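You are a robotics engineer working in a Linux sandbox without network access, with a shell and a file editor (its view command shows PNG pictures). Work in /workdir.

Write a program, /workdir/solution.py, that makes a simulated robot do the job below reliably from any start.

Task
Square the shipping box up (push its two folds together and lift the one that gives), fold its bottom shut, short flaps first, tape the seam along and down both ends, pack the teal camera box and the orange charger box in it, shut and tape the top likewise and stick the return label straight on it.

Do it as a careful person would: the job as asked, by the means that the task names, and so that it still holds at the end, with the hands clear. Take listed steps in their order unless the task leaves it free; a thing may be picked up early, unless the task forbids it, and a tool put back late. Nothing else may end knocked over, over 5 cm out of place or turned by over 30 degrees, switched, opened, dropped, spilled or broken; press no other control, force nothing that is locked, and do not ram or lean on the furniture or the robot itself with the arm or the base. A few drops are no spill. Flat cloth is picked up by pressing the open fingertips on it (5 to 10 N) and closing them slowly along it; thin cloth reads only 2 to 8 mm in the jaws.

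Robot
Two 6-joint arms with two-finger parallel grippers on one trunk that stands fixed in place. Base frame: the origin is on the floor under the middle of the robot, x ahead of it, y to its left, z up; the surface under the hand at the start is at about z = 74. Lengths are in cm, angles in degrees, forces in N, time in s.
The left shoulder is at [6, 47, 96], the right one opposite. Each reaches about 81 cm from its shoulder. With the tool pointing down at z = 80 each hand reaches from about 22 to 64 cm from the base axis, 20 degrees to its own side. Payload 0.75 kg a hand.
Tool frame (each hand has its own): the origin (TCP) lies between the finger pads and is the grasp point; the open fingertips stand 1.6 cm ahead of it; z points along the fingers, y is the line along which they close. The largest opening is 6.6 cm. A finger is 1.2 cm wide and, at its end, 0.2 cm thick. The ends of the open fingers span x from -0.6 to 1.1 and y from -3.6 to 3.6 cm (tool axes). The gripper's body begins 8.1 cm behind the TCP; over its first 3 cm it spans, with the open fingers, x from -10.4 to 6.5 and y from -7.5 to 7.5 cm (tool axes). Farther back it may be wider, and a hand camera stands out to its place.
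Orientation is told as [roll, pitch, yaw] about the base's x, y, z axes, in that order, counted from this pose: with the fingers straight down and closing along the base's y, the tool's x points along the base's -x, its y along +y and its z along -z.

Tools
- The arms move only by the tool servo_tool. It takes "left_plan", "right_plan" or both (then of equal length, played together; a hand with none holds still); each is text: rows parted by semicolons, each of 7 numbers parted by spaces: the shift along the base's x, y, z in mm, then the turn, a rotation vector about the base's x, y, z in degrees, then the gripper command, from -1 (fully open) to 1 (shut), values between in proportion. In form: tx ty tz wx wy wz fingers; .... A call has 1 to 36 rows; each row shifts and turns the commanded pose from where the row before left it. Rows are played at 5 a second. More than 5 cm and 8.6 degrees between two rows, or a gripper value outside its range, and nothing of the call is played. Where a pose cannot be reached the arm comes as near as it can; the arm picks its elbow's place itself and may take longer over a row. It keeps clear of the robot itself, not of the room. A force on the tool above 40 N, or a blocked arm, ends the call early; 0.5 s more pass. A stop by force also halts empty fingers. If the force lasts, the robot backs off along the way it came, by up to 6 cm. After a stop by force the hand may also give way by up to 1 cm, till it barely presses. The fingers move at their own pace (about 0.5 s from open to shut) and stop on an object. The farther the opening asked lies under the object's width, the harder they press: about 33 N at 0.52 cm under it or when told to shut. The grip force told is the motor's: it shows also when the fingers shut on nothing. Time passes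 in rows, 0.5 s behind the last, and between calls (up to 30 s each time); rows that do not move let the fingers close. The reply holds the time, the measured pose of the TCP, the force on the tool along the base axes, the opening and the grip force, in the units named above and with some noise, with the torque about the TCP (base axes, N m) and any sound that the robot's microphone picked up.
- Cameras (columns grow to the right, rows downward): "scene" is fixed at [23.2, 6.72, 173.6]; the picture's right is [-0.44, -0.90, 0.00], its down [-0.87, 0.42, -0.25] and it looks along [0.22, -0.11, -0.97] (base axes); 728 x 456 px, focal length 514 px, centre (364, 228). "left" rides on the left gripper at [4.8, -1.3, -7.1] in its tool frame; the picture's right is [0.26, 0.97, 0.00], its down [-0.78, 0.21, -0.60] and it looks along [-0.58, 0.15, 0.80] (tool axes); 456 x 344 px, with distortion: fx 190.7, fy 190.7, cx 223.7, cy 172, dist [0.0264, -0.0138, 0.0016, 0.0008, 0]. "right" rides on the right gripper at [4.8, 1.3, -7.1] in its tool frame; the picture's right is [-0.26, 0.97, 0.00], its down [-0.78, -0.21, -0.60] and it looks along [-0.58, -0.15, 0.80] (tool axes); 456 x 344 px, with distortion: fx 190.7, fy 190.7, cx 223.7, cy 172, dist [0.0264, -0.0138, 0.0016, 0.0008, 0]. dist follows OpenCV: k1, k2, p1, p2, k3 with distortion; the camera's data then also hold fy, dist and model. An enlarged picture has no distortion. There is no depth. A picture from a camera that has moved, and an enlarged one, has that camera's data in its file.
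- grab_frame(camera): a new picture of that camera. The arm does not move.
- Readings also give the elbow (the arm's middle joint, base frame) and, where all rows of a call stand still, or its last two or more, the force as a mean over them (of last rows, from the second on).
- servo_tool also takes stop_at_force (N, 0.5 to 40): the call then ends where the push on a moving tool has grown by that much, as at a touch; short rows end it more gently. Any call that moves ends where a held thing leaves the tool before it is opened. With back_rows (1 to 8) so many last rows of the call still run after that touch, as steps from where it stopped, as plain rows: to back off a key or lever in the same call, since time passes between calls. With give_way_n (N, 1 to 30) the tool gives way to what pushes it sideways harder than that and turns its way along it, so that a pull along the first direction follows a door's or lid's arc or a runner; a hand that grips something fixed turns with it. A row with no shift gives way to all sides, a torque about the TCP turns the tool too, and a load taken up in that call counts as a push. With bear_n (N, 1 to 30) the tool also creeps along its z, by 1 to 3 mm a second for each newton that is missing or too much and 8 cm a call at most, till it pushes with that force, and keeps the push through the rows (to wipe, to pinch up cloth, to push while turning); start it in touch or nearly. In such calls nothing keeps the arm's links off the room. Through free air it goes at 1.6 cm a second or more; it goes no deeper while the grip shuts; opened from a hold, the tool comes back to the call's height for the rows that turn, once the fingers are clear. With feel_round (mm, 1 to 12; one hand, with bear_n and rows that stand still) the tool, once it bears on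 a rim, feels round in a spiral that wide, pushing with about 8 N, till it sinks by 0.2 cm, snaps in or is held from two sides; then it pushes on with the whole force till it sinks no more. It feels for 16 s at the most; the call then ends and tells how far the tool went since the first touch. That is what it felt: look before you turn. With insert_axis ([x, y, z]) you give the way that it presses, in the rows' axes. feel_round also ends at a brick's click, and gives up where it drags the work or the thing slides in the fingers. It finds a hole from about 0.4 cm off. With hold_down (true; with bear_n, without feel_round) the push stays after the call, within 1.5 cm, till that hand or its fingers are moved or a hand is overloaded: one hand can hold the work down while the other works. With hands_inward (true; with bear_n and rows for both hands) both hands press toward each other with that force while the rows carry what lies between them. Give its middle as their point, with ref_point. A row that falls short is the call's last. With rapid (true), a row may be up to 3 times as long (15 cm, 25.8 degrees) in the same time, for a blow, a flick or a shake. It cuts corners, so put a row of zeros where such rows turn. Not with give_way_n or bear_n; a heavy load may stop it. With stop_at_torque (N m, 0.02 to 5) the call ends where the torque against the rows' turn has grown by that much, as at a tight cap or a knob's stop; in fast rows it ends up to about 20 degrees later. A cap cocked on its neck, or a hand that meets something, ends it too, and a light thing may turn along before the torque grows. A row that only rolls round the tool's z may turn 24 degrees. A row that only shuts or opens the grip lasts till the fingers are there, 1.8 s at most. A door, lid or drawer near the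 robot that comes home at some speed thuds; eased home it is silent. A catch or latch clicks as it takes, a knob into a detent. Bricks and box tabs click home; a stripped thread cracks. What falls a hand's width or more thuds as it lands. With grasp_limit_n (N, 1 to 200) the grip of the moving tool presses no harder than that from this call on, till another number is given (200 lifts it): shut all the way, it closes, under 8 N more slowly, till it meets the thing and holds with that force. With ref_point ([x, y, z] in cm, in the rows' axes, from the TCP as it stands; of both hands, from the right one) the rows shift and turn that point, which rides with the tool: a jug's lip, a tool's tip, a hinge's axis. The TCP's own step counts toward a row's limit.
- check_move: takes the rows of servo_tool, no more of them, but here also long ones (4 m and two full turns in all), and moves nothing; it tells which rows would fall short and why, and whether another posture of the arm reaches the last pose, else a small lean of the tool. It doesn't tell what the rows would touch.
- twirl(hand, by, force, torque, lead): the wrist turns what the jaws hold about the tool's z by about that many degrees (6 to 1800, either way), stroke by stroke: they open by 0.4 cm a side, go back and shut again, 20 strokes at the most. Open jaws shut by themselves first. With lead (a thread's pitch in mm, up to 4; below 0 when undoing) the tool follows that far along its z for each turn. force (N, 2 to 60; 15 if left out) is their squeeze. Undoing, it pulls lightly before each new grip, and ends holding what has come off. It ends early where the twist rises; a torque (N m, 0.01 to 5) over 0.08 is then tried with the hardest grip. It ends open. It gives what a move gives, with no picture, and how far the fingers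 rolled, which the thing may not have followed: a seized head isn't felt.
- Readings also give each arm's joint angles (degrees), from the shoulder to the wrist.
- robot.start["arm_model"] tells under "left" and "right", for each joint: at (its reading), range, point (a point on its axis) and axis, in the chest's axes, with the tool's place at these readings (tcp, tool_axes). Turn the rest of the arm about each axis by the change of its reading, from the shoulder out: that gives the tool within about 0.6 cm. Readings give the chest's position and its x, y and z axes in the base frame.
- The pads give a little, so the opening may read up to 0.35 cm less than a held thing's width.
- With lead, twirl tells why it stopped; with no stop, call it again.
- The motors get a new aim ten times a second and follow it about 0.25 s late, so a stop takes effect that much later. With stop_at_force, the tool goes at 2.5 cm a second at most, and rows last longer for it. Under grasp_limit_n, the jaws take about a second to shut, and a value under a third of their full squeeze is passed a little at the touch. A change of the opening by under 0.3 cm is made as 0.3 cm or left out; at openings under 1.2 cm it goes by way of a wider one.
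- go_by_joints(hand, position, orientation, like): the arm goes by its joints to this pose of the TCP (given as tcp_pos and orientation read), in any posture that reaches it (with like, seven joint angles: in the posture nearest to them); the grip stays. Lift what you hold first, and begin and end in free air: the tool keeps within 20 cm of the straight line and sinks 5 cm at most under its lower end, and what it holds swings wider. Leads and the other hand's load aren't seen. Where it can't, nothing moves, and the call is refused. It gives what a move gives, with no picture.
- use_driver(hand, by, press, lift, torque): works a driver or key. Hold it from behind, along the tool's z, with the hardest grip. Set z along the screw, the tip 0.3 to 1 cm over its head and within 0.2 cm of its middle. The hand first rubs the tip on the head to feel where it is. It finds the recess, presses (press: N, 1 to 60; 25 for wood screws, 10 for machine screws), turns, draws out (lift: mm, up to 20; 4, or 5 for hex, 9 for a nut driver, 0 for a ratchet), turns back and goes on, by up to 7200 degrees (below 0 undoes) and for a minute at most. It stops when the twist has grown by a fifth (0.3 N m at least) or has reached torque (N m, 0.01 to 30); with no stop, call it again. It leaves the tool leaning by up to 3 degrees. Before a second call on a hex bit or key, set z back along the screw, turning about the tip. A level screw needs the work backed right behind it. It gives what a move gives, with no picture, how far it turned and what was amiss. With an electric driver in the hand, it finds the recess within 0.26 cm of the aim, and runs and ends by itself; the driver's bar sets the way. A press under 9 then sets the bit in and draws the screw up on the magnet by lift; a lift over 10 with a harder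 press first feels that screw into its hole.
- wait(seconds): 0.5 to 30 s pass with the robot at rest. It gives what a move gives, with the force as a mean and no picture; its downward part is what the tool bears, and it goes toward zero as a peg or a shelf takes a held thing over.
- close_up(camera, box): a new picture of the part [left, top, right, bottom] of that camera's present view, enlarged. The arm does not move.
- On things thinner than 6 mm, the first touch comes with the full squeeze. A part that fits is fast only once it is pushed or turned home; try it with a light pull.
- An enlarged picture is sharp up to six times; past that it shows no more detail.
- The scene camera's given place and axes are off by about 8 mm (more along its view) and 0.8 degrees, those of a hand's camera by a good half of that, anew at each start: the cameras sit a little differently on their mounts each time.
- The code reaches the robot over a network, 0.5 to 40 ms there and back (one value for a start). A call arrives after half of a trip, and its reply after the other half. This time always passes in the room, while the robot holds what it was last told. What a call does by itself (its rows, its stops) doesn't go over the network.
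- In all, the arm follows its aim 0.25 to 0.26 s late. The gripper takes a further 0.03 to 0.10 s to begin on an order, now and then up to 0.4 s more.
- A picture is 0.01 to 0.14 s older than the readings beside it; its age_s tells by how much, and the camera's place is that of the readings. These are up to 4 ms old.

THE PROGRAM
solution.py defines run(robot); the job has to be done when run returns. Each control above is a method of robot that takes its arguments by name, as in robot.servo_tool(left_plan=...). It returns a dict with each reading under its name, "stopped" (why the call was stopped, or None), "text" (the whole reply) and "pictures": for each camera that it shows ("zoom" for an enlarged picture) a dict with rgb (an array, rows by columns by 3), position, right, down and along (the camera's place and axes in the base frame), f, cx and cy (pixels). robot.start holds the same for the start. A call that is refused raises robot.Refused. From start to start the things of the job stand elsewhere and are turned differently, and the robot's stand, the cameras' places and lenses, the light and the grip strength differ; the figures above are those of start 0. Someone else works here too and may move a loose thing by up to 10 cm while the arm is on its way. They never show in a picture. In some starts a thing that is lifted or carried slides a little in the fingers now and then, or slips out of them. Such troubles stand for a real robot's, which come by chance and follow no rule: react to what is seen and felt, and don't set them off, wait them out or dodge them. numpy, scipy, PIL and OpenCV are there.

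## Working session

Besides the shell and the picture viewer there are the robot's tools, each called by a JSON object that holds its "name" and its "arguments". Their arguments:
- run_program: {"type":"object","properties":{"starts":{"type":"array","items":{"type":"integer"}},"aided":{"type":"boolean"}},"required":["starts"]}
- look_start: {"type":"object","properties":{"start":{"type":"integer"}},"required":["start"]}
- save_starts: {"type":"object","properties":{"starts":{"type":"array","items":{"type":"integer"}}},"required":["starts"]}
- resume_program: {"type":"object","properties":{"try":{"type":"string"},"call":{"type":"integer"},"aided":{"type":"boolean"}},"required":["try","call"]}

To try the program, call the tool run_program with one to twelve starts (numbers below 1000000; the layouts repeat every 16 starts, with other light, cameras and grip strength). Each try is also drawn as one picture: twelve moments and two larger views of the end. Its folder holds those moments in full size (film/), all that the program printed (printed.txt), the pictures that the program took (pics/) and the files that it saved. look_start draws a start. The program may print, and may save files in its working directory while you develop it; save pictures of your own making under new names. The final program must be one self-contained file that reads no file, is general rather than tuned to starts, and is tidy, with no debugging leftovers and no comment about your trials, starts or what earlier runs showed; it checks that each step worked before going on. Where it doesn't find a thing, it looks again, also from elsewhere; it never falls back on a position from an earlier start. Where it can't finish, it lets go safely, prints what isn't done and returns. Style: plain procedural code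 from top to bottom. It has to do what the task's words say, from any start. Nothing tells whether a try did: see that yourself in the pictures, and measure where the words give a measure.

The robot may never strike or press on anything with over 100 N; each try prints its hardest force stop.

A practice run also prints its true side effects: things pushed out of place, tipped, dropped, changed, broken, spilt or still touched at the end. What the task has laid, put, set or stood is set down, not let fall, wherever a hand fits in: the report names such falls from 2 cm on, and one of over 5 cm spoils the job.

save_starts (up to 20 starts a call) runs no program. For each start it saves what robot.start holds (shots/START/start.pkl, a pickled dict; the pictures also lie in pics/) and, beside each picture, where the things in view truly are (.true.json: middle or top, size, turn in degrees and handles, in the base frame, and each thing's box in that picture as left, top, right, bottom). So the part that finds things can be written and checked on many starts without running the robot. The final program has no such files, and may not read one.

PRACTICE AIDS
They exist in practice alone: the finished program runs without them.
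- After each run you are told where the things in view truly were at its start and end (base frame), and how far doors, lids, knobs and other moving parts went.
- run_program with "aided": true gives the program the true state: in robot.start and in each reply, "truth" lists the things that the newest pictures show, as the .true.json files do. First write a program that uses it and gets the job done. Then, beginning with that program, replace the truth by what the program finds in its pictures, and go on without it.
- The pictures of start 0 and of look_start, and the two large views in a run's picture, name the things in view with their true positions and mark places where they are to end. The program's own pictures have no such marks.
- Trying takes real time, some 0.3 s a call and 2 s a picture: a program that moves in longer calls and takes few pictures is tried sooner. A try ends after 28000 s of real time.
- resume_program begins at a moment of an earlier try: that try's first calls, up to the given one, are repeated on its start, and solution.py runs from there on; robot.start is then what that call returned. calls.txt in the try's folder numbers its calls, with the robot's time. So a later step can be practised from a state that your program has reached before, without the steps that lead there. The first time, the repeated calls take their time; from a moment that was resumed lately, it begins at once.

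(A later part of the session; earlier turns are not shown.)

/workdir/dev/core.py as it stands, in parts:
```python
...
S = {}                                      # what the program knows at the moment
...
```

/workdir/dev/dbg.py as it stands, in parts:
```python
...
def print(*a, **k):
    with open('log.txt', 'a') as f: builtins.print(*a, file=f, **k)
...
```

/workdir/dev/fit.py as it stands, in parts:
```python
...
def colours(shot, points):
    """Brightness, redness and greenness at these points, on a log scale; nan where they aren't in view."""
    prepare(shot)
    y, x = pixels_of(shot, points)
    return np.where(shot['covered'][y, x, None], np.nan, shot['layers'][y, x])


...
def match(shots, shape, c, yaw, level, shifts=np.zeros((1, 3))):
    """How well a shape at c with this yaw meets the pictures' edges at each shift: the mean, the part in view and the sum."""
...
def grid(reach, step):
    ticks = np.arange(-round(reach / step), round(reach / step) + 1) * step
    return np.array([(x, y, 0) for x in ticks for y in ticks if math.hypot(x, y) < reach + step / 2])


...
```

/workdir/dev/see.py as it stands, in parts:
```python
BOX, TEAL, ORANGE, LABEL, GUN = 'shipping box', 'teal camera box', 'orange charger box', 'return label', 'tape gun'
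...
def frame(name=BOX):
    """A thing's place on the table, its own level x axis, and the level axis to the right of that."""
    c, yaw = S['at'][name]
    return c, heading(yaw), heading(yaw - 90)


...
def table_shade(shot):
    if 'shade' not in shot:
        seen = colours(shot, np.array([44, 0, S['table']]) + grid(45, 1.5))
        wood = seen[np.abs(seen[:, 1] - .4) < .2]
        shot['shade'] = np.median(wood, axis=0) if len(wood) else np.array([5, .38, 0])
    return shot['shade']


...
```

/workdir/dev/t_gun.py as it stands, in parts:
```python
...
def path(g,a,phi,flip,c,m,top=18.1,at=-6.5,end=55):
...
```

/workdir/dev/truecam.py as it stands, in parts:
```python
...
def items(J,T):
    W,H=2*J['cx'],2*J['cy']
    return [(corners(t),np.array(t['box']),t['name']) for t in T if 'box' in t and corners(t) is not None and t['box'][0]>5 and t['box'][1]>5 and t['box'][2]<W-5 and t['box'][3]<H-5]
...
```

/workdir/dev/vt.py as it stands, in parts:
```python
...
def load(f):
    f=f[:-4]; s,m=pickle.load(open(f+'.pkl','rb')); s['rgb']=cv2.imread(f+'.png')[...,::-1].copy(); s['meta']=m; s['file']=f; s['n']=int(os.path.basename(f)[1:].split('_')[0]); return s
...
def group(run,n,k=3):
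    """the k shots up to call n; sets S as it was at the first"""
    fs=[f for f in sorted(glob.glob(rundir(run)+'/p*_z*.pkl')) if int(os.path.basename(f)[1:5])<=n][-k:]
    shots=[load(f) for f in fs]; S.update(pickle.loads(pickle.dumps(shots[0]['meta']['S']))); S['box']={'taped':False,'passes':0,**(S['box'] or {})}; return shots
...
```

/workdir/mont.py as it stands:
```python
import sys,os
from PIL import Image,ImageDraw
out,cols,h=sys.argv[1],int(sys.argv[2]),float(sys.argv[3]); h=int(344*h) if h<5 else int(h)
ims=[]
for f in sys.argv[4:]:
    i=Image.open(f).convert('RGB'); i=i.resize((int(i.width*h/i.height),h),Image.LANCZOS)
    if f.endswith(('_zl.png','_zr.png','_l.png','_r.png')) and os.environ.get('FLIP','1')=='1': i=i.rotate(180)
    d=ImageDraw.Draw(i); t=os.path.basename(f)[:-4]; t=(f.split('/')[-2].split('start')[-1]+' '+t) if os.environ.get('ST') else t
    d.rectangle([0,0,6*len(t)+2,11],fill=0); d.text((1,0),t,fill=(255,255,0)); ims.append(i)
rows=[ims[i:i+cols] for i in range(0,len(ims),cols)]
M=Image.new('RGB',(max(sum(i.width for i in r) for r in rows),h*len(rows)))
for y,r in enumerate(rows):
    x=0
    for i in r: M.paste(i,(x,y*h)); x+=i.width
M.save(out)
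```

{"name": "run_program", "arguments": {"starts": [24,25,19,38,7,42], "aided": true}}

```text
start 24: the program ran to its end; ended at 1830 s after 933 calls; force stops 0; side effects: none; picture: runs/124_start24/film.png
truly, at the start (base frame, cm): shipping box middle [41.5, -21.5, 74.2], turned -90.0 degrees; teal camera box middle [39.5, 7.5, 76.1], turned -90.0 degrees; shipping box inside top [37.0, -21.5, 82.3], turned -90.0 degrees; orange charger box middle [31.6, 2.5, 75.7], turned -109.0 degrees; return label middle [53.9, 7.5, 81.5], turned -90.0 degrees; shipping box back wall middle [41.5, -37.5, 75.1], turned to 178.0 degrees (shut 90.0, open 0.0); shipping box back top flap middle [50.6, -37.5, 75.1], turned to 0.0 degrees (shut 90.0, open 0.0); shipping box back bottom flap middle [32.4, -37.5, 75.1], turned to 0.0 degrees (shut 90.0, open 0.0); label feeder middle [56.5, 7.5, 77.7], turned -90.0 degrees; red tape gun middle [44.5, -60.5, 76.9], turned 10.0 degrees; shipping box left bottom flap middle [32.8, -18.5, 74.8], turned to 0.0 degrees (shut 90.0, open 0.0); shipping box front top flap middle [50.6, -21.5, 74.2], turned to 0.0 degrees (shut 90.0, open 0.0); shipping box left wall middle [41.5, -18.5, 74.8], turned to 2.0 degrees (shut 90.0, open 0.0); shipping box left top flap middle [50.2, -18.5, 74.8], turned to 0.0 degrees (shut 90.0, open 0.0); shipping box front bottom flap middle [32.4, -21.5, 74.2], turned to 0.0 degrees (shut 90.0, open 0.0); shipping box leaflet middle [73.5, -25.5, 87.3], turned -90.0 degrees
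truly, at the end (base frame, cm): shipping box middle [43.4, -18.8, 79.2], turned 174.0 degrees; teal camera box middle [39.1, -11.1, 76.8], turned -96.0 degrees; shipping box inside top [44.3, -10.6, 74.8], turned 174.0 degrees; orange charger box middle [45.7, -11.6, 76.3], turned -96.0 degrees; return label middle [44.0, -15.1, 84.5], turned -96.0 degrees; shipping box front top flap middle [43.8, -14.7, 84.3], turned to 90.2 degrees (shut 90.0, open 0.0); shipping box right top flap middle [37.5, -10.1, 83.9], turned to 89.9 degrees (shut 90.0, open 0.0); shipping box left top flap middle [51.6, -11.2, 83.8], turned to 91.2 degrees (shut 90.0, open 0.0); shipping box back top flap middle [45.3, -6.6, 84.3], turned to 90.0 degrees (shut 90.0, open 0.0); shipping box right wall middle [33.4, -9.5, 79.2], turned to 92.0 degrees (shut 90.0, open 0.0); shipping box front bottom flap middle [43.8, -14.7, 74.2], turned to 90.0 degrees (shut 90.0, open 0.0); shipping box left wall middle [55.7, -11.8, 79.2], turned to 92.0 degrees (shut 90.0, open 0.0)
truly, parts that move: shipping box back wall turns from 90 (shut) to 0 (open) degrees: 178 at the start, 45 to 178 on the way, 88 at the end; shipping box back top flap turns from 90 (shut) to 0 (open) degrees: 0 at the start, -33.2 to 90.3 on the way, 90 at the end; shipping box back bottom flap turns from 90 (shut) to 0 (open) degrees: 0 at the start, -150.7 to 90.3 on the way, 90 at the end; shipping box left bottom flap turns from 90 (shut) to 0 (open) degrees: 0 at the start, -1.7 to 143.3 on the way, 89.7 at the end; shipping box front top flap turns from 90 (shut) to 0 (open) degrees: 0 at the start, -34.2 to 90.4 on the way, 90.2 at the end; shipping box left wall turns from 90 (shut) to 0 (open) degrees: 2 at the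 start, 2 to 135 on the way, 92 at the end; shipping box left top flap turns from 90 (shut) to 0 (open) degrees: 0 at the start, 0 to 150.2 on the way, 91.2 at the end; shipping box front bottom flap turns from 90 (shut) to 0 (open) degrees: 0 at the start, -5 to 90.4 on the way, 90 at the end

start 25: the program ran to its end; ended at 1712 s after 928 calls; force stops 1, the hardest at 40 N; side effects: none; picture: runs/124_start25/film.png
truly, at the start (base frame, cm): shipping box middle [36.7, -11.5, 74.2], turned -85.0 degrees; teal camera box middle [40.5, 18.5, 76.1], turned -85.0 degrees; shipping box inside top [32.2, -11.9, 82.3], turned -85.0 degrees; orange charger box middle [29.1, 12.0, 75.7], turned 62.0 degrees; return label middle [50.8, 15.1, 81.5], turned -116.0 degrees; shipping box left wall middle [36.4, -8.5, 74.8], turned to 2.0 degrees (shut 90.0, open 0.0); shipping box left bottom flap middle [27.7, -9.3, 74.8], turned to 0.0 degrees (shut 90.0, open 0.0); shipping box front bottom flap middle [27.6, -12.3, 74.2], turned to 0.0 degrees (shut 90.0, open 0.0); shipping box left top flap middle [45.1, -7.8, 74.8], turned to 0.0 degrees (shut 90.0, open 0.0); shipping box front top flap middle [45.8, -10.7, 74.2], turned to 0.0 degrees (shut 90.0, open 0.0); shipping box back wall middle [38.1, -27.4, 75.1], turned to 178.0 degrees (shut 90.0, open 0.0); shipping box back bottom flap middle [29.0, -28.2, 75.1], turned to 0.0 degrees (shut 90.0, open 0.0); label feeder middle [53.1, 14.0, 77.7], turned -116.0 degrees; shipping box back top flap middle [47.2, -26.6, 75.1], turned to 0.0 degrees (shut 90.0, open 0.0); shipping box leaflet middle [65.9, -16.7, 87.3], turned -90.0 degrees; red tape gun middle [44.9, -47.2, 76.9], turned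 1.0 degrees
truly, at the end (base frame, cm): shipping box middle [41.4, -20.2, 79.2], turned 174.0 degrees; teal camera box middle [36.6, -12.3, 76.8], turned -93.0 degrees; shipping box inside top [42.3, -12.1, 74.8], turned 174.0 degrees; orange charger box middle [43.1, -13.0, 76.2], turned -96.0 degrees; return label middle [47.8, 19.6, 81.2], turned -119.0 degrees; red tape gun middle [47.4, -47.9, 76.9], turned -1.0 degrees; shipping box front top flap middle [41.9, -16.1, 84.3], turned to 90.0 degrees (shut 90.0, open 0.0); shipping box right top flap middle [35.4, -11.4, 83.9], turned to 90.0 degrees (shut 90.0, open 0.0); label feeder middle [53.1, 14.0, 77.7], turned -116.0 degrees; shipping box left top flap middle [49.5, -12.8, 83.9], turned to 90.0 degrees (shut 90.0, open 0.0); shipping box right wall middle [31.3, -10.8, 79.2], turned to 90.9 degrees (shut 90.0, open 0.0)
truly, parts that move: shipping box left wall turns from 90 (shut) to 0 (open) degrees: 2 at the start, 2 to 130.7 on the way, 90.9 at the end; shipping box left bottom flap turns from 90 (shut) to 0 (open) degrees: 0 at the start, -0.4 to 146.2 on the way, 89.7 at the end; shipping box front bottom flap turns from 90 (shut) to 0 (open) degrees: 0 at the start, -0.8 to 90.3 on the way, 90 at the end; shipping box left top flap turns from 90 (shut) to 0 (open) degrees: 0 at the start, 0 to 147.4 on the way, 90 at the end; shipping box front top flap turns from 90 (shut) to 0 (open) degrees: 0 at the start, -33.7 to 90.3 on the way, 90 at the end; shipping box back wall turns from 90 (shut) to 0 (open) degrees: 178 at the start, 49.3 to 178 on the way, 89.1 at the end; shipping box back bottom flap turns from 90 (shut) to 0 (open) degrees: 0 at the start, -150.9 to 90.3 on the way, 90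 at the end; shipping box back top flap turns from 90 (shut) to 0 (open) degrees: 0 at the start, -33.9 to 90.3 on the way, 90.3 at the end

start 19: the program ran to its end; ended at 1535 s after 751 calls; force stops 0; side effects: none; picture: runs/124_start19/film.png
truly, at the start (base frame, cm): shipping box middle [41.5, 0.0, 74.2], turned -70.0 degrees; teal camera box middle [47.2, 26.9, 76.1], turned -158.0 degrees; shipping box inside top [37.3, -1.5, 82.3], turned -70.0 degrees; orange charger box middle [33.0, 24.6, 75.7], turned 14.0 degrees; return label middle [61.4, 30.5, 81.5], turned -112.0 degrees; shipping box left bottom flap middle [32.3, -0.1, 74.8], turned to 0.0 degrees (shut 90.0, open 0.0); label feeder middle [63.8, 29.5, 77.7], turned -112.0 degrees; shipping box front bottom flap middle [32.9, -3.1, 74.2], turned to 0.0 degrees (shut 90.0, open 0.0); shipping box left wall middle [40.5, 2.8, 74.8], turned to 2.0 degrees (shut 90.0, open 0.0); shipping box left top flap middle [48.7, 5.8, 74.8], turned to 0.0 degrees (shut 90.0, open 0.0); shipping box back bottom flap middle [38.3, -18.2, 75.1], turned to 0.0 degrees (shut 90.0, open 0.0); shipping box front top flap middle [50.1, 3.0, 74.2], turned to 0.0 degrees (shut 90.0, open 0.0); shipping box back wall middle [46.9, -15.1, 75.1], turned to 178.0 degrees (shut 90.0, open 0.0); shipping box back top flap middle [55.5, -12.0, 75.1], turned to 0.0 degrees (shut 90.0, open 0.0)
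truly, at the end (base frame, cm): shipping box middle [43.3, -19.0, 79.2], turned 175.0 degrees; teal camera box middle [38.1, -10.7, 76.8], turned -97.0 degrees; orange charger box middle [45.1, -11.7, 76.2], turned 84.0 degrees; return label middle [44.0, -14.9, 84.5], turned -95.0 degrees; shipping box front top flap middle [43.7, -15.0, 84.3], turned to 90.2 degrees (shut 90.0, open 0.0); shipping box right top flap middle [37.0, -10.2, 83.9], turned to 89.9 degrees (shut 90.0, open 0.0); shipping box left top flap middle [51.2, -11.5, 83.9], turned to 89.9 degrees (shut 90.0, open 0.0); shipping box back top flap middle [44.6, -6.8, 84.3], turned to 90.0 degrees (shut 90.0, open 0.0); shipping box right wall middle [33.0, -9.8, 79.2], turned to 90.4 degrees (shut 90.0, open 0.0); red tape gun middle [51.2, -44.4, 76.9], turned 17.0 degrees; shipping box left wall middle [55.3, -12.0, 79.2], turned to 90.4 degrees (shut 90.0, open 0.0); shipping box back wall middle [45.0, -2.7, 79.2], turned to 89.6 degrees (shut 90.0, open 0.0)
truly, parts that move: shipping box left bottom flap turns from 90 (shut) to 0 (open) degrees: 0 at the start, -0.2 to 137.2 on the way, 89.7 at the end; shipping box front bottom flap turns from 90 (shut) to 0 (open) degrees: 0 at the start, -0.6 to 90.4 on the way, 90 at the end; shipping box left wall turns from 90 (shut) to 0 (open) degrees: 2 at the start, 2 to 133.3 on the way, 90.4 at the end; shipping box left top flap turns from 90 (shut) to 0 (open) degrees: 0 at the start, -0.3 to 146.7 on the way, 89.9 at the end; shipping box back bottom flap turns from 90 (shut) to 0 (open) degrees: 0 at the start, -158.2 to 90.3 on the way, 90 at the end; shipping box front top flap turns from 90 (shut) to 0 (open) degrees: 0 at the start,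 -33.4 to 90.3 on the way, 90.2 at the end; shipping box back wall turns from 90 (shut) to 0 (open) degrees: 178 at the start, 46.7 to 178 on the way, 89.6 at the end; shipping box back top flap turns from 90 (shut) to 0 (open) degrees: 0 at the start, -33.5 to 90.3 on the way, 90 at the end

start 38: the program ran to its end; ended at 1617 s after 834 calls; force stops 0; side effects: none; picture: runs/124_start38/film.png
truly, at the start (base frame, cm): teal camera box middle [42.5, 23.0, 76.1], turned -7.0 degrees; shipping box inside top [42.4, -8.5, 82.3], turned -110.0 degrees; orange charger box middle [34.0, 11.5, 75.7], turned 100.0 degrees; return label middle [57.9, 18.6, 81.5], turned -100.0 degrees; shipping box back bottom flap middle [32.6, -21.9, 75.1], turned to 0.0 degrees (shut 90.0, open 0.0); shipping box front bottom flap middle [38.0, -6.9, 74.2], turned to 0.0 degrees (shut 90.0, open 0.0); shipping box left bottom flap middle [39.4, -4.2, 74.8], turned to 0.0 degrees (shut 90.0, open 0.0); shipping box back wall middle [41.2, -25.0, 75.1], turned to 178.0 degrees (shut 90.0, open 0.0); shipping box left wall middle [47.6, -7.1, 74.8], turned to 2.0 degrees (shut 90.0, open 0.0); shipping box back top flap middle [49.8, -28.1, 75.1], turned to 0.0 degrees (shut 90.0, open 0.0); shipping box front top flap middle [55.2, -13.1, 74.2], turned to 0.0 degrees (shut 90.0, open 0.0); shipping box left top flap middle [55.8, -10.1, 74.8], turned to 0.0 degrees (shut 90.0, open 0.0); label feeder middle [60.5, 18.1, 77.7], turned -100.0 degrees; shipping box leaflet middle [71.1, -15.5, 87.3], turned -99.0 degrees
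truly, at the end (base frame, cm): shipping box middle [42.7, -19.4, 79.2], turned 173.0 degrees; teal camera box middle [37.9, -11.4, 76.8], turned -95.0 degrees; shipping box inside top [43.7, -11.3, 74.8], turned 173.0 degrees; orange charger box middle [44.5, -12.0, 76.2], turned 84.0 degrees; return label middle [43.1, -15.4, 84.5], turned -96.0 degrees; shipping box front top flap middle [43.2, -15.4, 84.3], turned to 90.2 degrees (shut 90.0, open 0.0); shipping box right top flap middle [36.6, -10.5, 83.9], turned to 89.9 degrees (shut 90.0, open 0.0); shipping box left top flap middle [50.8, -12.1, 83.8], turned to 91.8 degrees (shut 90.0, open 0.0); shipping box back top flap middle [44.2, -7.2, 84.3], turned to 90.0 degrees (shut 90.0, open 0.0); shipping box right wall middle [32.6, -10.0, 79.2], turned to 90.3 degrees (shut 90.0, open 0.0); red tape gun middle [44.5, -50.9, 76.9], turned -1.0 degrees; shipping box front bottom flap middle [43.2, -15.4, 74.2], turned to 90.0 degrees (shut 90.0, open 0.0); shipping box left wall middle [54.8, -12.6, 79.2], turned to 90.3 degrees (shut 90.0, open 0.0); shipping box back wall middle [44.7, -3.2, 79.2], turned to 89.7 degrees (shut 90.0, open 0.0)
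truly, parts that move: shipping box back bottom flap turns from 90 (shut) to 0 (open) degrees: 0 at the start, -151.7 to 90.3 on the way, 90 at the end; shipping box front bottom flap turns from 90 (shut) to 0 (open) degrees: 0 at the start, -3.5 to 90.4 on the way, 90 at the end; shipping box left bottom flap turns from 90 (shut) to 0 (open) degrees: 0 at the start, -3 to 138.5 on the way, 89.7 at the end; shipping box back wall turns from 90 (shut) to 0 (open) degrees: 178 at the start, 47.4 to 178 on the way, 89.7 at the end; shipping box left wall turns from 90 (shut) to 0 (open) degrees: 2 at the start, 2 to 132.6 on the way, 90.3 at the end; shipping box back top flap turns from 90 (shut) to 0 (open) degrees: 0 at the start, -34.1 to 90.3 on the way, 90 at the end; shipping box front top flap turns from 90 (shut) to 0 (open) degrees: 0 at the start, -33.2 to 90.4 on the way, 90.2 at the end; shipping box left top flap turns from 90 (shut) to 0 (open) degrees: 0 at the start, -0.3 to 151.3 on the way, 91.8 at the end

start 7: the program ran to its end; ended at 1643 s after 819 calls; force stops 0; side effects: none; picture: runs/124_start7/film.png
truly, at the start (base frame, cm): teal camera box middle [46.8, 18.8, 76.1], turned -142.0 degrees; shipping box inside top [47.1, -15.0, 82.3], turned -86.0 degrees; orange charger box middle [34.4, 9.1, 75.7], turned -115.0 degrees; return label middle [61.4, 13.7, 81.5], turned -108.0 degrees; shipping box front bottom flap middle [42.4, -15.3, 74.2], turned to 0.0 degrees (shut 90.0, open 0.0); shipping box left bottom flap middle [42.6, -12.3, 74.8], turned to 0.0 degrees (shut 90.0, open 0.0); shipping box back bottom flap middle [43.7, -31.3, 75.1], turned to 0.0 degrees (shut 90.0, open 0.0); shipping box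 left wall middle [51.3, -11.6, 74.8], turned to 2.0 degrees (shut 90.0, open 0.0); shipping box back wall middle [52.8, -30.6, 75.1], turned to 178.0 degrees (shut 90.0, open 0.0); shipping box left top flap middle [60.0, -10.9, 74.8], turned to 0.0 degrees (shut 90.0, open 0.0); shipping box front top flap middle [60.6, -13.9, 74.2], turned to 0.0 degrees (shut 90.0, open 0.0); shipping box back top flap middle [61.9, -29.9, 75.1], turned to 0.0 degrees (shut 90.0, open 0.0); red tape gun middle [49.4, -52.8, 76.9], turned 5.0 degrees
truly, at the end (base frame, cm): shipping box middle [42.3, -19.3, 79.2], turned 174.0 degrees; teal camera box middle [37.5, -11.3, 76.8], turned 86.0 degrees; shipping box inside top [43.2, -11.1, 74.8], turned 174.0 degrees; orange charger box middle [44.1, -11.8, 76.2], turned -95.0 degrees; return label middle [43.2, -15.5, 84.5], turned -97.0 degrees; shipping box front top flap middle [42.8, -15.2, 84.3], turned to 90.2 degrees (shut 90.0, open 0.0); shipping box right top flap middle [36.3, -10.4, 83.9], turned to 89.9 degrees (shut 90.0, open 0.0); shipping box left top flap middle [50.4, -11.9, 83.9], turned to 90.1 degrees (shut 90.0, open 0.0); shipping box back top flap middle [43.9, -7.1, 84.3], turned to 90.0 degrees (shut 90.0, open 0.0); shipping box right wall middle [32.2, -9.9, 79.2], turned to 90.5 degrees (shut 90.0, open 0.0); shipping box front bottom flap middle [42.8, -15.2, 74.2], turned to 90.0 degrees (shut 90.0, open 0.0); shipping box left wall middle [54.4, -12.4, 79.2], turned to 90.5 degrees (shut 90.0, open 0.0)
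truly, parts that move: shipping box front bottom flap turns from 90 (shut) to 0 (open) degrees: 0 at the start, -2.7 to 90.4 on the way, 90 at the end; shipping box left bottom flap turns from 90 (shut) to 0 (open) degrees: 0 at the start, -1 to 150.4 on the way, 89.7 at the end; shipping box back bottom flap turns from 90 (shut) to 0 (open) degrees: 0 at the start, -155.7 to 90.4 on the way, 90 at the end; shipping box left wall turns from 90 (shut) to 0 (open) degrees: 2 at the start, 2 to 132 on the way, 90.5 at the end; shipping box back wall turns from 90 (shut) to 0 (open) degrees: 178 at the start, 48 to 178 on the way, 89.5 at the end; shipping box left top flap turns from 90 (shut) to 0 (open) degrees: 0 at the start, -0.3 to 148.4 on the way, 90.1 at the end; shipping box front top flap turns from 90 (shut) to 0 (open) degrees: 0 at the start, -35.1 to 90.3 on the way, 90.2 at the end; shipping box back top flap turns from 90 (shut) to 0 (open) degrees: 0 at the start, -33.8 to 90.3 on the way, 90 at the end

start 42: the program ran to its end; ended at 1446 s after 708 calls; force stops 0; side effects: none; picture: runs/124_start42/film.png
truly, at the start (base frame, cm): shipping box middle [36.6, -3.7, 74.2], turned -82.0 degrees; teal camera box middle [41.8, 31.0, 76.1], turned -112.0 degrees; shipping box inside top [32.2, -4.3, 82.3], turned -82.0 degrees; orange charger box middle [32.7, 27.7, 75.7], turned -89.0 degrees; return label middle [57.7, 27.4, 81.5], turned -110.0 degrees; shipping box left bottom flap middle [27.5, -1.9, 74.8], turned to 0.0 degrees (shut 90.0, open 0.0); shipping box front bottom flap middle [27.5, -5.0, 74.2], turned to 0.0 degrees (shut 90.0, open 0.0); shipping box left wall middle [36.2, -0.7, 74.8], turned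 to 2.0 degrees (shut 90.0, open 0.0); shipping box left top flap middle [44.8, 0.4, 74.8], turned to 0.0 degrees (shut 90.0, open 0.0); shipping box back bottom flap middle [29.7, -20.8, 75.1], turned to 0.0 degrees (shut 90.0, open 0.0); shipping box front top flap middle [45.6, -2.5, 74.2], turned to 0.0 degrees (shut 90.0, open 0.0); shipping box back wall middle [38.7, -19.6, 75.1], turned to 178.0 degrees (shut 90.0, open 0.0); label feeder middle [60.2, 26.5, 77.7], turned -110.0 degrees; shipping box back top flap middle [47.8, -18.3, 75.1], turned to 0.0 degrees (shut 90.0, open 0.0)
truly, at the end (base frame, cm): shipping box middle [42.9, -18.4, 79.2], turned 174.0 degrees; teal camera box middle [38.0, -10.7, 76.8], turned -94.0 degrees; shipping box inside top [43.8, -10.3, 74.8], turned 174.0 degrees; orange charger box middle [44.8, -11.1, 76.2], turned -96.0 degrees; return label middle [43.2, -14.4, 84.5], turned -96.0 degrees; shipping box front top flap middle [43.3, -14.4, 84.3], turned to 90.2 degrees (shut 90.0, open 0.0); shipping box right top flap middle [36.7, -9.5, 83.9], turned to 89.9 degrees (shut 90.0, open 0.0); shipping box left top flap middle [50.9, -11.0, 83.7], turned to 92.9 degrees (shut 90.0, open 0.0); shipping box back top flap middle [44.3, -6.2, 84.3], turned to 90.0 degrees (shut 90.0, open 0.0); red tape gun middle [44.1, -43.1, 76.9], turned 11.0 degrees; shipping box right wall middle [32.7, -9.0, 79.2], turned to 90.0 degrees (shut 90.0, open 0.0); shipping box left wall middle [54.9, -11.5, 79.2], turned to 90.0 degrees (shut 90.0, open 0.0)
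truly, parts that move: shipping box left bottom flap turns from 90 (shut) to 0 (open) degrees: 0 at the start, -0.9 to 143.8 on the way, 89.7 at the end; shipping box front bottom flap turns from 90 (shut) to 0 (open) degrees: 0 at the start, -1.7 to 90.4 on the way, 90 at the end; shipping box left wall turns from 90 (shut) to 0 (open) degrees: 2 at the start, 2 to 132.7 on the way, 90 at the end; shipping box left top flap turns from 90 (shut) to 0 (open) degrees: 0 at the start, -0.4 to 152.8 on the way, 92.9 at the end; shipping box back bottom flap turns from 90 (shut) to 0 (open) degrees: 0 at the start, -149.3 to 90.4 on the way, 90 at the end; shipping box front top flap turns from 90 (shut) to 0 (open) degrees: 0 at the start, -34.1 to 90.5 on the way, 90.2 at the end; shipping box back wall turns from 90 (shut) to 0 (open) degrees: 178 at the start, 47.3 to 178 on the way, 90 at the end; shipping box back top flap turns from 90 (shut) to 0 (open) degrees: 0 at the start, -34.4 to 90.3 on the way, 90 at the end
```

```bash
cd /workdir; ./e 124; ./lat 124; ./s 124_start25/ 22 160
```

```text
== 124_start19 MARK end 750 t=1534
[428] tape 1 rrrrrrrrrrrrrrrrrS grip 20;[455] still d=-0.6 0.0 q=0.39/0.98;[685] tape 1 rrrrrrrrrrrrrrrSrS grip 20;[750] label_on_box 0.0 q=0.37;
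== 124_start24 MARK end 932 t=1828
Trouble: the leaflet cannot be made out;[252] >> right hand out of reach, approached as far as the arm can: row 10 (row 10: the arm would meet the robot's body; short by ;[585] tape 1 rrrrrrrrrrrrrrrrS grip 33;[869] >> heard: snap, rip, snap @ tape/use_gun/tape_seam:1940;[870] tape 1 rrrrrrrrrrrrrrrrrrSrS grip 33;[932] label_on_box 0.0 q=0.57;
== 124_start25 MARK end 925 t=1706
[258] >> right hand out of reach, approached as far as the arm can: row 3 (row 3: the arm would meet the robot's body; short by 1.;[281] >> stopped in row 9 (right hand): force at 40 N @ push_folds:1277;[535] tape 1 rrrrrrrrrrrrrrrrrS grip 21;[710] >> left hand out of reach, approached as far as the arm can: row 1 (row 1: the arm would meet the robot's body; short by 0.8;[795] tape 1 rrrrrrrrrrrrrrrrrSrS grip 21;Trouble: the label has not come off its feeder;[837] REFUSED go_by_joints it found no way there; nothing moved see/peer/swing:967;[838] REFUSED go_by_joints it found no way there; nothing moved see/peer/swing:967;[839] REFUSED go_by_joints it found no way there; nothing moved see/peer/swing:967;[858] still return d=-1.7 -3.9 q=0.31/0.91;Trouble: the return label has been moved;[891] label_on_box None q=0.26;Trouble: the label does not show on the box;[925] label_on_box None q=0.28;Trouble: the label does not show on the box;GAVE UP put_label;
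== 124_start38 MARK end 833 t=1615
[50] still teal d=0.7 -0.1 q=0.41/0.49;Trouble: the teal camera box has been moved;[68] still teal d=0.6 0.0 q=0.40/0.54;Trouble: a short flap has sprung up;[510] tape 1 rrrrrrrrrrrrrrrrrS grip 21;[736] >> heard: snap, rip, snap, rip @ tape/use_gun/tape_seam:1940;[769] tape 1 rSrSrrrrrrrrrrrrrrrSrS grip 21;[833] label_on_box 0.0 q=0.55;
== 124_start42 MARK end 707 t=1444
[388] tape 1 rrrrrrrrrrrrrrrrrrrS grip 22;[642] tape 1 rrrrrrrrrrrrrrrSrS grip 22;[707] label_on_box 0.0 q=0.52;
== 124_start7 MARK end 818 t=1641
Trouble: a short flap has sprung up;[500] tape 1 rrrrrrrrrrrrrrrrS grip 22;[526] still d=-0.6 0.0 q=0.39/1.00;[754] tape 1 rrrrrrrrrrrrrrrSrS grip 22;[818] label_on_box 0.0 q=0.53;
124_start19 1 grip 20 n 10 boxerr -0.7 lat3 -1.3 end 0.1 tz -0.78 w 2.77 
124_start19 2 grip 20 n 10 boxerr -0.5 lat3 -0.5 end 0.0 tz -0.83 w 2.74 
124_start24 1 grip 33 n 6 boxerr 0.0 lat3 -1.0 end -0.3 tz -0.85 w 2.25 
124_start24 2 grip 33 n 9 boxerr -0.1 lat3 -2.3 end -0.1 tz 0.21 w 2.05 
124_start24 3 grip 33 n 5 boxerr -0.1 lat3 0.8 end 0.8 tz -0.73 w 2.19 
124_start25 1 grip 20 n 9 boxerr 0.6 lat3 -2.6 end -0.5 tz -0.70 w 2.60 
124_start25 2 grip 21 n 10 boxerr 0.6 lat3 -0.3 end 0.4 tz -0.81 w 2.68 
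124_start38 1 grip 20 n 10 boxerr -0.3 lat3 -1.3 end -0.0 tz -0.82 w 2.69 
124_start38 2 grip 21 n 10 boxerr -0.2 lat3 -1.3 end -0.1 tz -0.85 w 2.71 
124_start42 1 grip 22 n 9 boxerr -0.5 lat3 -0.4 end -0.4 tz -0.79 w 2.52 
124_start42 2 grip 22 n 8 boxerr -0.8 lat3 -0.1 end 0.3 tz -0.83 w 2.45 
124_start7 1 grip 22 n 8 boxerr 0.4 lat3 -1.7 end -0.5 tz -0.79 w 2.48 
124_start7 2 grip 22 n 8 boxerr 0.3 lat3 -1.2 end -0.7 tz -0.81 w 2.47 
== 124_start25
[838] REFUSED go_by_joints it found no way there; nothing moved see/peer/swing:967
[839] REFUSED go_by_joints it found no way there; nothing moved see/peer/swing:967
[845] saw slr 41.8 -11.5 174 q=0.39/0.99 w88 f90 90 90 90 | T c=41.4 -20.2 79.2 y174 t90 bF=90 bL=90 tF=90 tK=90 tL=90 tR=90 wL=91
[849] saw return sl 53.1 16.4 -25 q=0.09/0.97  | T 39.7 30.1 107.6 y-166.0 t71
[850] label_waits True q=0.33
[858] saw return sl 51.4 12.6 -26 q=0.09/0.87  | T 47.3 19.1 82.3 y-116.0 t75
[858] still return d=-1.7 -3.9 q=0.31/0.91
Trouble: the return label has been moved
[865] saw slr 41.8 -11.5 174 q=0.39/0.98 w88 f90 90 90 90 | T c=41.4 -20.2 79.2 y174 t90 bF=90 bL=90 tF=90 tK=90 tL=90 tR=90 wL=91
[869] saw return sl 53.3 16.6 -28 q=0.11/1.00  | T 47.8 19.6 81.2 y-119.0 t3
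[870] label_waits False q=0.41
[875] saw slr 41.7 -11.5 174 q=0.39/0.98 w88 f90 90 90 90 | T c=41.4 -20.2 79.2 y174 t90 bF=90 bL=90 tF=90 tK=90 tL=90 tR=90 wL=91
[891] label_on_box None q=0.26
Trouble: the label does not show on the box
[899] saw slr 41.9 -11.5 174 q=0.41/1.00 w88 f90 90 90 90 | T c=41.4 -20.2 79.2 y174 t90 bF=90 bL=90 tF=90 tK=90 tL=90 tR=90 wL=91
[903] saw return sl 53.4 16.6 -28 q=0.13/1.00  | T 47.8 19.6 81.2 y-119.0 t3
[904] label_waits False q=0.40
[909] saw slr 41.9 -11.5 174 q=0.41/1.00 w88 f90 90 90 90 | T c=41.4 -20.2 79.2 y174 t90 bF=90 bL=90 tF=90 tK=90 tL=90 tR=90 wL=91
[925] label_on_box None q=0.28
Trouble: the label does not show on the box
GAVE UP put_label
MARK end 925 t=1706
```

```bash
cd /workdir; grep -h "^real" runs/124_*/log.txt runs/123_*/log.txt runs/122_*/log.txt | tr '\n' ' '; echo; grep -n "label_waits\|return\|Trouble" runs/124_start25/log.txt | cut -c1-130 | head -12; ls runs/124_start25/p08[0-3]*png; uptime; nproc; free -m
```

```text
real 3453 real 4199 real 3685 real 3643 real 3360 real 3778 real 1793 real 568 real 740 real 2296 real 1550 real 1923 real 2136 real 514 real 1830 real 1849 real 1794 real 1845 
3:[37] saw return slsr 50.1 15.7 -25 q=0.47/0.97  | T 50.8 15.1 81.5 yaw=-116.0 tilt=0
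26:Trouble: stopped in row 9 (right hand): the force on the tool passed its limit at 40 N (the readings are from after the stop); 
79:[816] saw return sl 50.0 15.7 -25 q=0.46/1.00  | T 50.8 15.1 81.5 yaw=-116.0 tilt=0
80:[817] label_waits True q=0.50
81:[833] label_waits True q=0.46
82:Trouble: the label has not come off its feeder
87:[849] saw return sl 53.1 16.4 -25 q=0.09/0.97  | T 39.7 30.1 107.6 yaw=-166.0 tilt=71
88:[850] label_waits True q=0.33
89:[858] saw return sl 51.4 12.6 -26 q=0.09/0.87  | T 47.3 19.1 82.3 yaw=-116.0 tilt=75
90:[858] still return d=-1.7 -3.9 q=0.31/0.91
91:Trouble: the return label has been moved
93:[869] saw return sl 53.3 16.6 -28 q=0.11/1.00  | T 47.8 19.6 81.2 yaw=-119.0 tilt=3
runs/124_start25/p0803_zs.png
runs/124_start25/p0804_zr.png
runs/124_start25/p0810_zs.png
runs/124_start25/p0811_zl.png
runs/124_start25/p0812_zr.png
runs/124_start25/p0815_zs.png
runs/124_start25/p0816_zl.png
runs/124_start25/p0817_zs.png
runs/124_start25/p0824_zs.png
runs/124_start25/p0825_zl.png
runs/124_start25/p0833_zs.png
 20:32:39 up 17:51,  0 users,  load average: 0.29, 0.11, 0.11
2
               total        used        free      shared  buff/cache   available
Mem:            3984         412        3079          13         753        3572
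Swap:              0           0           0
```

```bash
cd /workdir; FLIP=0 python3 mont.py pics/m.png 3 0.62 runs/124_start25/p0817_zs.png runs/124_start25/p0833_zs.png runs/124_start25/p0850_zs.png; ./t 124_start25 826 836 l | cut -c1-120; python3 - <<'E'
import json
for l in open('/workdir/runs/124_start25/data.jsonl'):
    j=json.loads(l)
    if 822<=j['n']<=870:
        T={t['name']:t for t in j['r'].get('truth',[])}; t=T.get('return label')
        print(j['n'],j['by'][-30:],[round(x,1) for x in j['pose']['left']],j['r']['left_width'],t and (t['centre'],t['yaw'],t['tilt']))
E
```

```text
826 take_label:1776 |L p=45.1 18.6 82.2 e=-0.3 -0.0 -0.2 F=-7 2 5 w=3.5  ||41.4 -20.2 79.2 y174 t90 bF=90 bK=90 bL=90 tF
827 take_label:1777 |L p=45.2 18.5 82.4 e=-0.2 -0.1 -0.0 F=-9 5 9 w=0.48  
828 take_label:1778 |L p=39.5 21.2 97.9 e=-0.5 0.0 -0.4 F=9 -4 -5 w=0.02  
829 swing:1788  
830 ready:1788  
831 trim:1788  
832 stick_label:1789 |L p=38.2 -14.6 97.5 e=-0.6 0.2 0.1 F=-4 17 0 w=0.02  
834 let_go:409 |L p=34.1 -12.1 106.4 e=-0.3 0.1 -1.0 F=1 -1 -6 w=0.02  
835 park:378 |L p=48.1 49.1 125.3 e=-0.3 0.4 -0.1 F=9 -4 5 w=0.02  ||41.4 -20.2 79.2 y174 t90 bF=90 tF=90 tK=90 tL=90
836 swing:967 |L p=50.2 39.6 130.3 e=-0.5 0.6 -0.1 F=0 1 2 w=0.02  
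822 take_label/ready/trim:1773 [39.3, 21.5, 90.8] 0.0 ([50.8, 15.1, 81.5], -116.0, 0)
823 take_label:1774 [41.5, 20.4, 82.3] 3.5 ([50.8, 15.1, 81.5], -116.0, 0)
826 take_label:1776 [45.1, 18.6, 82.2] 3.5 ([50.8, 15.1, 81.5], -116.0, 0)
827 take_label:1777 [45.2, 18.5, 82.4] 0.48 ([50.8, 15.2, 81.7], -114.0, 0)
828 take_label:1778 [39.5, 21.2, 97.9] 0.02 ([44.3, 18.3, 94.4], -114.0, 39)
829 stick_label/ready/swing:1788 [39.4, 21.2, 97.9] 0.02 ([44.3, 18.4, 94.3], -114.0, 39)
830 stick_label/ready:1788 [39.4, 21.2, 97.9] 0.02 ([44.3, 18.4, 94.3], -114.0, 39)
831 stick_label/ready/trim:1788 [39.4, 21.2, 97.9] 0.02 ([44.3, 18.4, 94.3], -114.0, 39)
832 stick_label:1789 [38.2, -14.6, 97.5] 0.02 ([43.3, -16.0, 93.9], -95.0, 39)
834 let_go:409 [34.1, -12.1, 106.4] 0.02 ([39.3, -13.4, 102.9], -95.0, 38)
835 park:378 [48.1, 49.1, 125.3] 0.02 ([53.2, 52.1, 122.4], -35.0, 34)
836 see/peer/swing:967 [50.2, 39.6, 130.3] 0.02 ([56.9, 40.1, 128.4], -66.0, 33)
840 see/peer/swing:967 [32.0, 25.9, 116.2] 0.02 ([35.4, 22.0, 112.1], -164.0, 53)
841 see/peer/swing:967 [31.9, 26.0, 116.1] 0.02 ([35.3, 22.1, 112.0], -164.0, 54)
842 see/views:968 [31.9, 26.0, 116.0] 0.02 ([35.3, 22.1, 111.9], -164.0, 54)
846 see/peer/swing:967 [35.4, 32.3, 112.4] 0.02 ([39.7, 30.4, 107.6], -166.0, 74)
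847 see/views:968 [35.4, 32.3, 112.3] 0.02 ([39.7, 30.1, 107.6], -166.0, 71)
851 take_label/ready/swing:1773 [48.6, 33.4, 126.4] 0.02 ([55.6, 32.3, 126.6], -78.0, 58)
852 take_label/ready/swing:1773 [49.0, 33.2, 133.8] 0.02 ([56.0, 32.7, 134.1], -84.0, 4)
853 take_label/ready/swing:1773 [41.1, 28.5, 142.1] 0.02 ([46.8, 26.2, 145.1], -105.0, 29)
854 take_label/ready:1773 [42.4, 22.2, 90.6] 0.02 ([47.1, 19.4, 86.6], -114.0, 46)
855 take_label/ready/trim:1773 [42.4, 22.2, 90.5] 0.02 ([47.5, 19.3, 86.9], -114.0, 38)
856 take_label:1774 [44.8, 21.1, 82.3] 3.52 ([47.4, 19.1, 82.3], -116.0, 75)
859 let_go:409 [41.7, 24.9, 92.2] 5.02 ([47.8, 19.6, 81.2], -119.0, 3)
860 park:378 [41.0, 26.8, 140.3] 5.02 ([47.8, 19.6, 81.2], -119.0, 3)
861 see/peer/swing:967 [33.1, 26.7, 115.9] 5.02 ([47.8, 19.6, 81.2], -119.0, 3)
862 see/views:968 [33.1, 26.7, 115.8] 5.02 ([47.8, 19.6, 81.2], -119.0, 3)
866 see/peer/swing:967 [36.6, 32.5, 112.9] 5.02 ([47.8, 19.6, 81.2], -119.0, 3)
867 see/views:968 [36.6, 32.6, 112.9] 5.02 ([47.8, 19.6, 81.2], -119.0, 3)
```

View /workdir/pics/m.png

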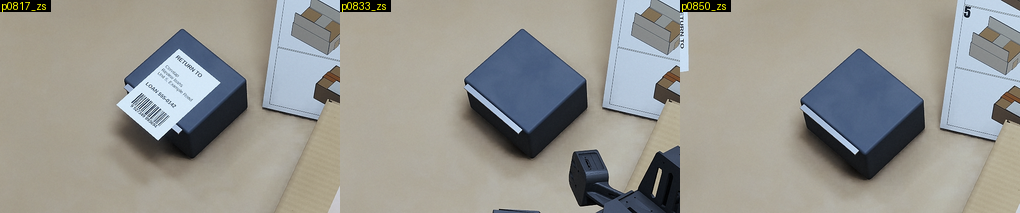

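```bash
cd /workdir; cat > /tmp/a.py <<'E'
exec(open('/workdir/dev/vt.py').read())
for d in sorted(glob.glob('/workdir/runs/1[12]*')):
    out=[]
    if not os.path.exists(d+'/log.txt'): continue
    for l in open(d+'/log.txt'):
        m=re.match(r'\[(\d+)\] label_waits (\w+)',l)
        if m:
            f=glob.glob(d+'/p%04d_z*.pkl'%int(m.group(1)))
            if not f: continue
            shot=load(f[0]); S.update(shot['meta']['S']); c,u,_=frame(LABEL)
            x=colours(shot, c + 2 * u + 7.5 * Z + grid(3, .5))-table_shade(shot)
            out.append('%s %.2f (%.2f %.2f)'%(m.group(2)[0],np.nanmedian(x[:,0]),*np.nanpercentile(x[:,0],(10,90))))
    if out: print(d.split('/')[-1],' | '.join(out))
E
python3 /tmp/a.py; ./t 124_start25 276 284 | cut -c1-230; grep -n "\[2[5-9][0-9]\]\|\[3[0-3][0-9]\]" runs/124_start25/log.txt | cut -c1-150
```

```text
116_start5 T 0.54 (0.14 0.54) | F -0.50 (-0.57 0.48)
117_start24 F -0.45 (-0.48 -0.43) | F -0.45 (-0.48 -0.42) | F -0.45 (-0.49 -0.43) | F -0.44 (-0.48 -0.42)
118_start26 T 0.39 (0.05 0.39) | F -0.44 (-0.50 0.33)
118_start28 T 0.55 (0.21 0.57) | T 0.50 (-0.98 0.52) | F -0.53 (-0.57 -0.51)
118_start31 T 0.57 (0.40 0.62) | F -0.47 (-0.53 0.53)
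119_start20 T 0.56 (0.53 0.58) | F -0.50 (-0.53 -0.47)
119_start23 T 0.54 (0.36 0.56) | F -0.54 (-0.58 -0.52)
119_start32 T 0.53 (0.17 0.54) | F -0.48 (-0.52 -0.45)
119_start40 T 0.52 (0.35 0.53) | F -0.50 (-0.54 -0.48)
119_start41 T 0.57 (0.41 0.60) | F -0.50 (-0.53 -0.47)
119_start44 T 0.29 (0.19 0.30) | F -0.40 (-0.45 -0.38)
120_start18 T 0.49 (0.29 0.49) | F -0.52 (-0.56 -0.49)
120_start27 T 0.52 (0.29 0.52) | F -0.54 (-0.57 -0.52)
120_start30 T 0.52 (0.32 0.55) | F -0.55 (-0.58 -0.52)
120_start42 T 0.18 (0.13 0.18) | F -0.48 (-0.52 -0.46)
121_start17 T 0.54 (-0.32 0.56) | F -0.49 (-0.53 -0.46)
121_start21 T 0.49 (0.40 0.56) | F -0.51 (-0.55 -0.49)
121_start29 T 0.41 (0.18 0.42) | F -0.50 (-0.54 -0.48)
121_start7 T 0.50 (0.35 0.52) | F -0.51 (-0.55 -0.48)
122_start24 T 0.46 (0.37 0.46) | F -0.45 (-0.49 -0.43)
122_start28 T 0.55 (0.33 0.57) | F -0.54 (-0.58 -0.51)
122_start31 T 0.56 (0.30 0.60) | F -0.50 (-0.53 -0.47)
122_start36 T 0.57 (0.44 0.57) | F -0.46 (-0.50 -0.44)
122_start48 T 0.53 (0.28 0.54) | F -0.49 (-0.52 -0.47)
123_start33 T 0.41 (0.37 0.43) | F -0.45 (-0.48 -0.42)
123_start45 T 0.54 (0.17 0.55) | F -0.48 (-0.52 -0.46)
124_start19 T 0.55 (0.28 0.61) | F -0.54 (-0.58 -0.51)
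124_start24 T 0.45 (0.36 0.45) | F -0.45 (-0.48 -0.42)
124_start25 T 0.38 (0.36 0.40) | T -0.03 (-0.06 -0.01) | T -0.01 (-0.04 0.01) | F -0.45 (-0.48 -0.41) | F -0.46 (-0.48 -0.41)
124_start38 T 0.58 (-0.05 0.61) | F -0.51 (-0.54 -0.48)
124_start42 T 0.19 (0.11 0.19) | F -0.48 (-0.52 -0.46)
124_start7 T 0.50 (0.41 0.52) | F -0.51 (-0.54 -0.48)
276 swing:1275 |L p=49.8 33.9 128.4 e=1.3 2.4 0.7 F=-6 2 -6 w=6.56 |R p=40.8 -30.6 116.2 e=-0.0 0.0 0.5 F=3 1 -2 w=0.0  ||40.6 -12.2 74.2 y-89 t0 bK=-85
277 swing:1275 |L p=44.4 31.6 118.6 e=0.0 0.2 0.3 F=-0 -1 -5 w=6.56  
278 ready:1275 |L p=39.3 4.4 92.0 e=-0.4 -0.1 0.3 F=-8 10 -0 w=6.56 |R p=41.4 -41.5 88.2 e=-0.2 0.1 0.0 F=2 0 4 w=0.0  ||40.6 -12.2 74.2 y-89 t0 bK=-85 wL=14
279 trim:1275  
281 push_folds:1277 |L p=39.6 2.3 76.5 e=-0.1 0.3 -0.4 F=3 -4 -6 w=0.0 |R p=42.0 -40.7 79.6 e=0.5 -0.1 1.4 F=-2 1 -6 w=4.7  
282 let_go:409 |L p=39.8 4.1 90.4 e=0.6 -0.5 1.5 F=0 -1 -7 w=0.0 |R p=42.9 -42.6 93.2 e=0.9 -0.2 0.9 F=1 0 -7 w=6.2  
283 park:378 |L p=45.3 30.9 121.2 e=0.4 -0.5 2.1 F=8 -2 4 w=0.0 |R p=39.8 -31.0 115.7 e=0.7 -0.2 1.3 F=3 -0 -2 w=6.2  ||40.6 -12.2 74.2 y-89 t0 bK=-85
284 swing:967 |L p=35.1 25.6 118.3 e=0.6 -0.6 2.0 F=0 0 -0 w=0.0  
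23:[258] >> right hand out of reach, approached as far as the arm can: row 3 (row 3: the arm would meet the robot's body; short by 1.3 cm and 0.0 degr
24:[271] saw shipping slr 40.4 -11.4 92 q=0.26/0.92 w14 f0 0 -84 0 | T c=40.6 -12.2 74.2 yaw=-89 tilt=0 bK=-85 bR=-1 tK=-1 wK=166 wL=14 wR=14
25:[281] >> stopped in row 9 (right hand): the force on the tool passed its limit at 40 N (the readings are from after the stop); the commanded pose i
27:[289] saw shipping slr 40.1 -11.5 91 q=0.28/0.89 w16 f0 0 -87 0 | T c=40.6 -12.2 74.2 yaw=-89 tilt=0 bK=-85 bR=-1 tK=-1 wK=166 wL=14
29:[320] saw shipping slr 40.4 -14.3 89 q=0.26/0.91 w31 f0 0 -81 0 | T c=40.7 -15.1 74.2 yaw=-92 tilt=0 bK=-85 bR=-1 tF=1 tK=-1 wK=151 wL=29
```

```bash
cd /workdir; cat > /tmp/a.py <<'E'
exec(open('/workdir/dev/vt.py').read())
for n in (817,833,850,870):
    shot=load(glob.glob('/workdir/runs/124_start25/p%04d_z*.pkl'%n)[0]); S.update(shot['meta']['S']); c,u,_=frame(LABEL)
    seen = colours(shot, np.array([44, 0, S['table']]) + grid(45, 1.5)); ok=np.isfinite(seen[:,0])
    print(n,table_shade(shot),ok.sum(),(np.abs(seen[:,1]-.4)<.2).sum(),np.percentile(seen[ok],(10,30,50,70,90),axis=0).T, np.nanmedian(colours(shot, c + 2 * u + 7.5 * Z + grid(3, .5)),axis=0))
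import collections
for d in sorted(glob.glob('/workdir/runs/1[12][0-9]_*')):
    out={}
    for f in sorted(glob.glob(d+'/p003[4-7]_z*.pkl'))+sorted(glob.glob(d+'/p002[89]_z*.pkl')):
        shot=load(f)
        if not shot['meta']['S'].get('table'): continue
        S.update(shot['meta']['S']); seen = colours(shot, np.array([44, 0, S['table']]) + grid(45, 1.5)); ok=np.isfinite(seen[:,0])
        out[shot['camera'][0]]='%.2f/%.2f'%(np.median(seen[ok,1]),table_shade(shot)[1])
    if out and d.split('/')[-1][:3]>='119': print(d.split('/')[-1][4:],' '.join(k+v for k,v in sorted(out.items())),end=' ; ')
E
python3 /tmp/a.py
```

```text
817 [5.12 0.21 0.05] 679 24 [[ 4.71  5.12  5.14  5.16  5.35]
 [-0.17  0.1   0.12  0.13  0.16]
 [-0.    0.02  0.02  0.03  0.04]] [ 5.5  -0.14  0.01]
833 [4.77 0.36 0.05] 601 7 [[ 4.7   5.13  5.2   5.21  5.24]
 [-0.41  0.06  0.1   0.11  0.13]
 [-0.02  0.01  0.02  0.02  0.03]] [ 4.74 -0.44 -0.03]
850 [4.75 0.35 0.04] 676 9 [[ 4.73  5.15  5.19  5.21  5.28]
 [-0.25  0.07  0.1   0.11  0.14]
 [-0.02  0.01  0.02  0.03  0.03]] [ 4.73 -0.44 -0.03]
870 [5.1  0.21 0.05] 678 29 [[ 4.64  5.08  5.12  5.14  5.35]
 [-0.2   0.06  0.12  0.14  0.16]
 [-0.01  0.01  0.02  0.03  0.04]] [ 4.65 -0.46 -0.04]
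start20 l0.38/0.41 s0.33/0.34 ; start23 l0.36/0.38 r0.32/0.33 s0.33/0.34 ; start32 l0.16/0.26 s0.37/0.38 ; start40 l0.41/0.43 s0.35/0.36 ; start41 l0.46/0.48 r0.38/0.41 s0.41/0.42 ; start44 l0.28/0.32 r0.22/0.30 s0.23/0.30 ; start17 l0.38/0.41 s0.32/0.33 ; start21 l0.49/0.50 r0.34/0.37 s0.32/0.33 ; start22 l0.51/0.51 s0.52/0.52 ; start27 l0.43/0.45 r0.38/0.40 s0.40/0.42 ; start29 l0.33/0.36 s0.30/0.31 ; start30 l0.24/0.27 s0.29/0.31 ; start35 l0.26/0.29 s0.29/0.31 ; start42 l0.28/0.34 r0.31/0.36 s0.34/0.38 ; start47 l0.37/0.40 r0.31/0.33 s0.32/0.34 ; start56 l0.45/0.46 s0.23/0.25 ; start57 l0.50/0.50 r0.41/0.44 s0.44/0.45 ; start17 l0.37/0.41 s0.32/0.33 ; start21 l0.49/0.50 r0.34/0.37 s0.32/0.33 ; start22 l0.51/0.52 s0.52/0.52 ; start29 l0.33/0.36 s0.30/0.31 ; start3 l0.35/0.38 s0.36/0.37 ; start7 l0.37/0.41 r0.34/0.36 s0.40/0.41 ; start25 l0.18/0.26 r0.27/0.32 s0.10/0.22 ; start28 l0.38/0.41 r0.39/0.42 s0.27/0.28 ; start31 l0.33/0.37 r0.41/0.43 s0.39/0.40 ; start36 l0.34/0.38 s0.37/0.39 ; start48 l0.45/0.47 s0.30/0.31 ; start19 l0.36/0.39 s0.41/0.42 ; start25 l0.18/0.26 r0.27/0.32 s0.10/0.22 ; start33 l0.16/0.27 s0.19/0.27 ; start38 l0.42/0.44 s0.35/0.38 ; start45 l0.33/0.36 s0.40/0.41 ; start19 l0.36/0.38 s0.41/0.42 ; start25 l0.18/0.26 r0.28/0.32 s0.10/0.22 ; start38 l0.42/0.44 s0.35/0.38 ; start42 l0.29/0.34 r0.31/0.35 s0.34/0.38 ; start7 l0.36/0.40 r0.34/0.36 s0.40/0.41 ; 
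```

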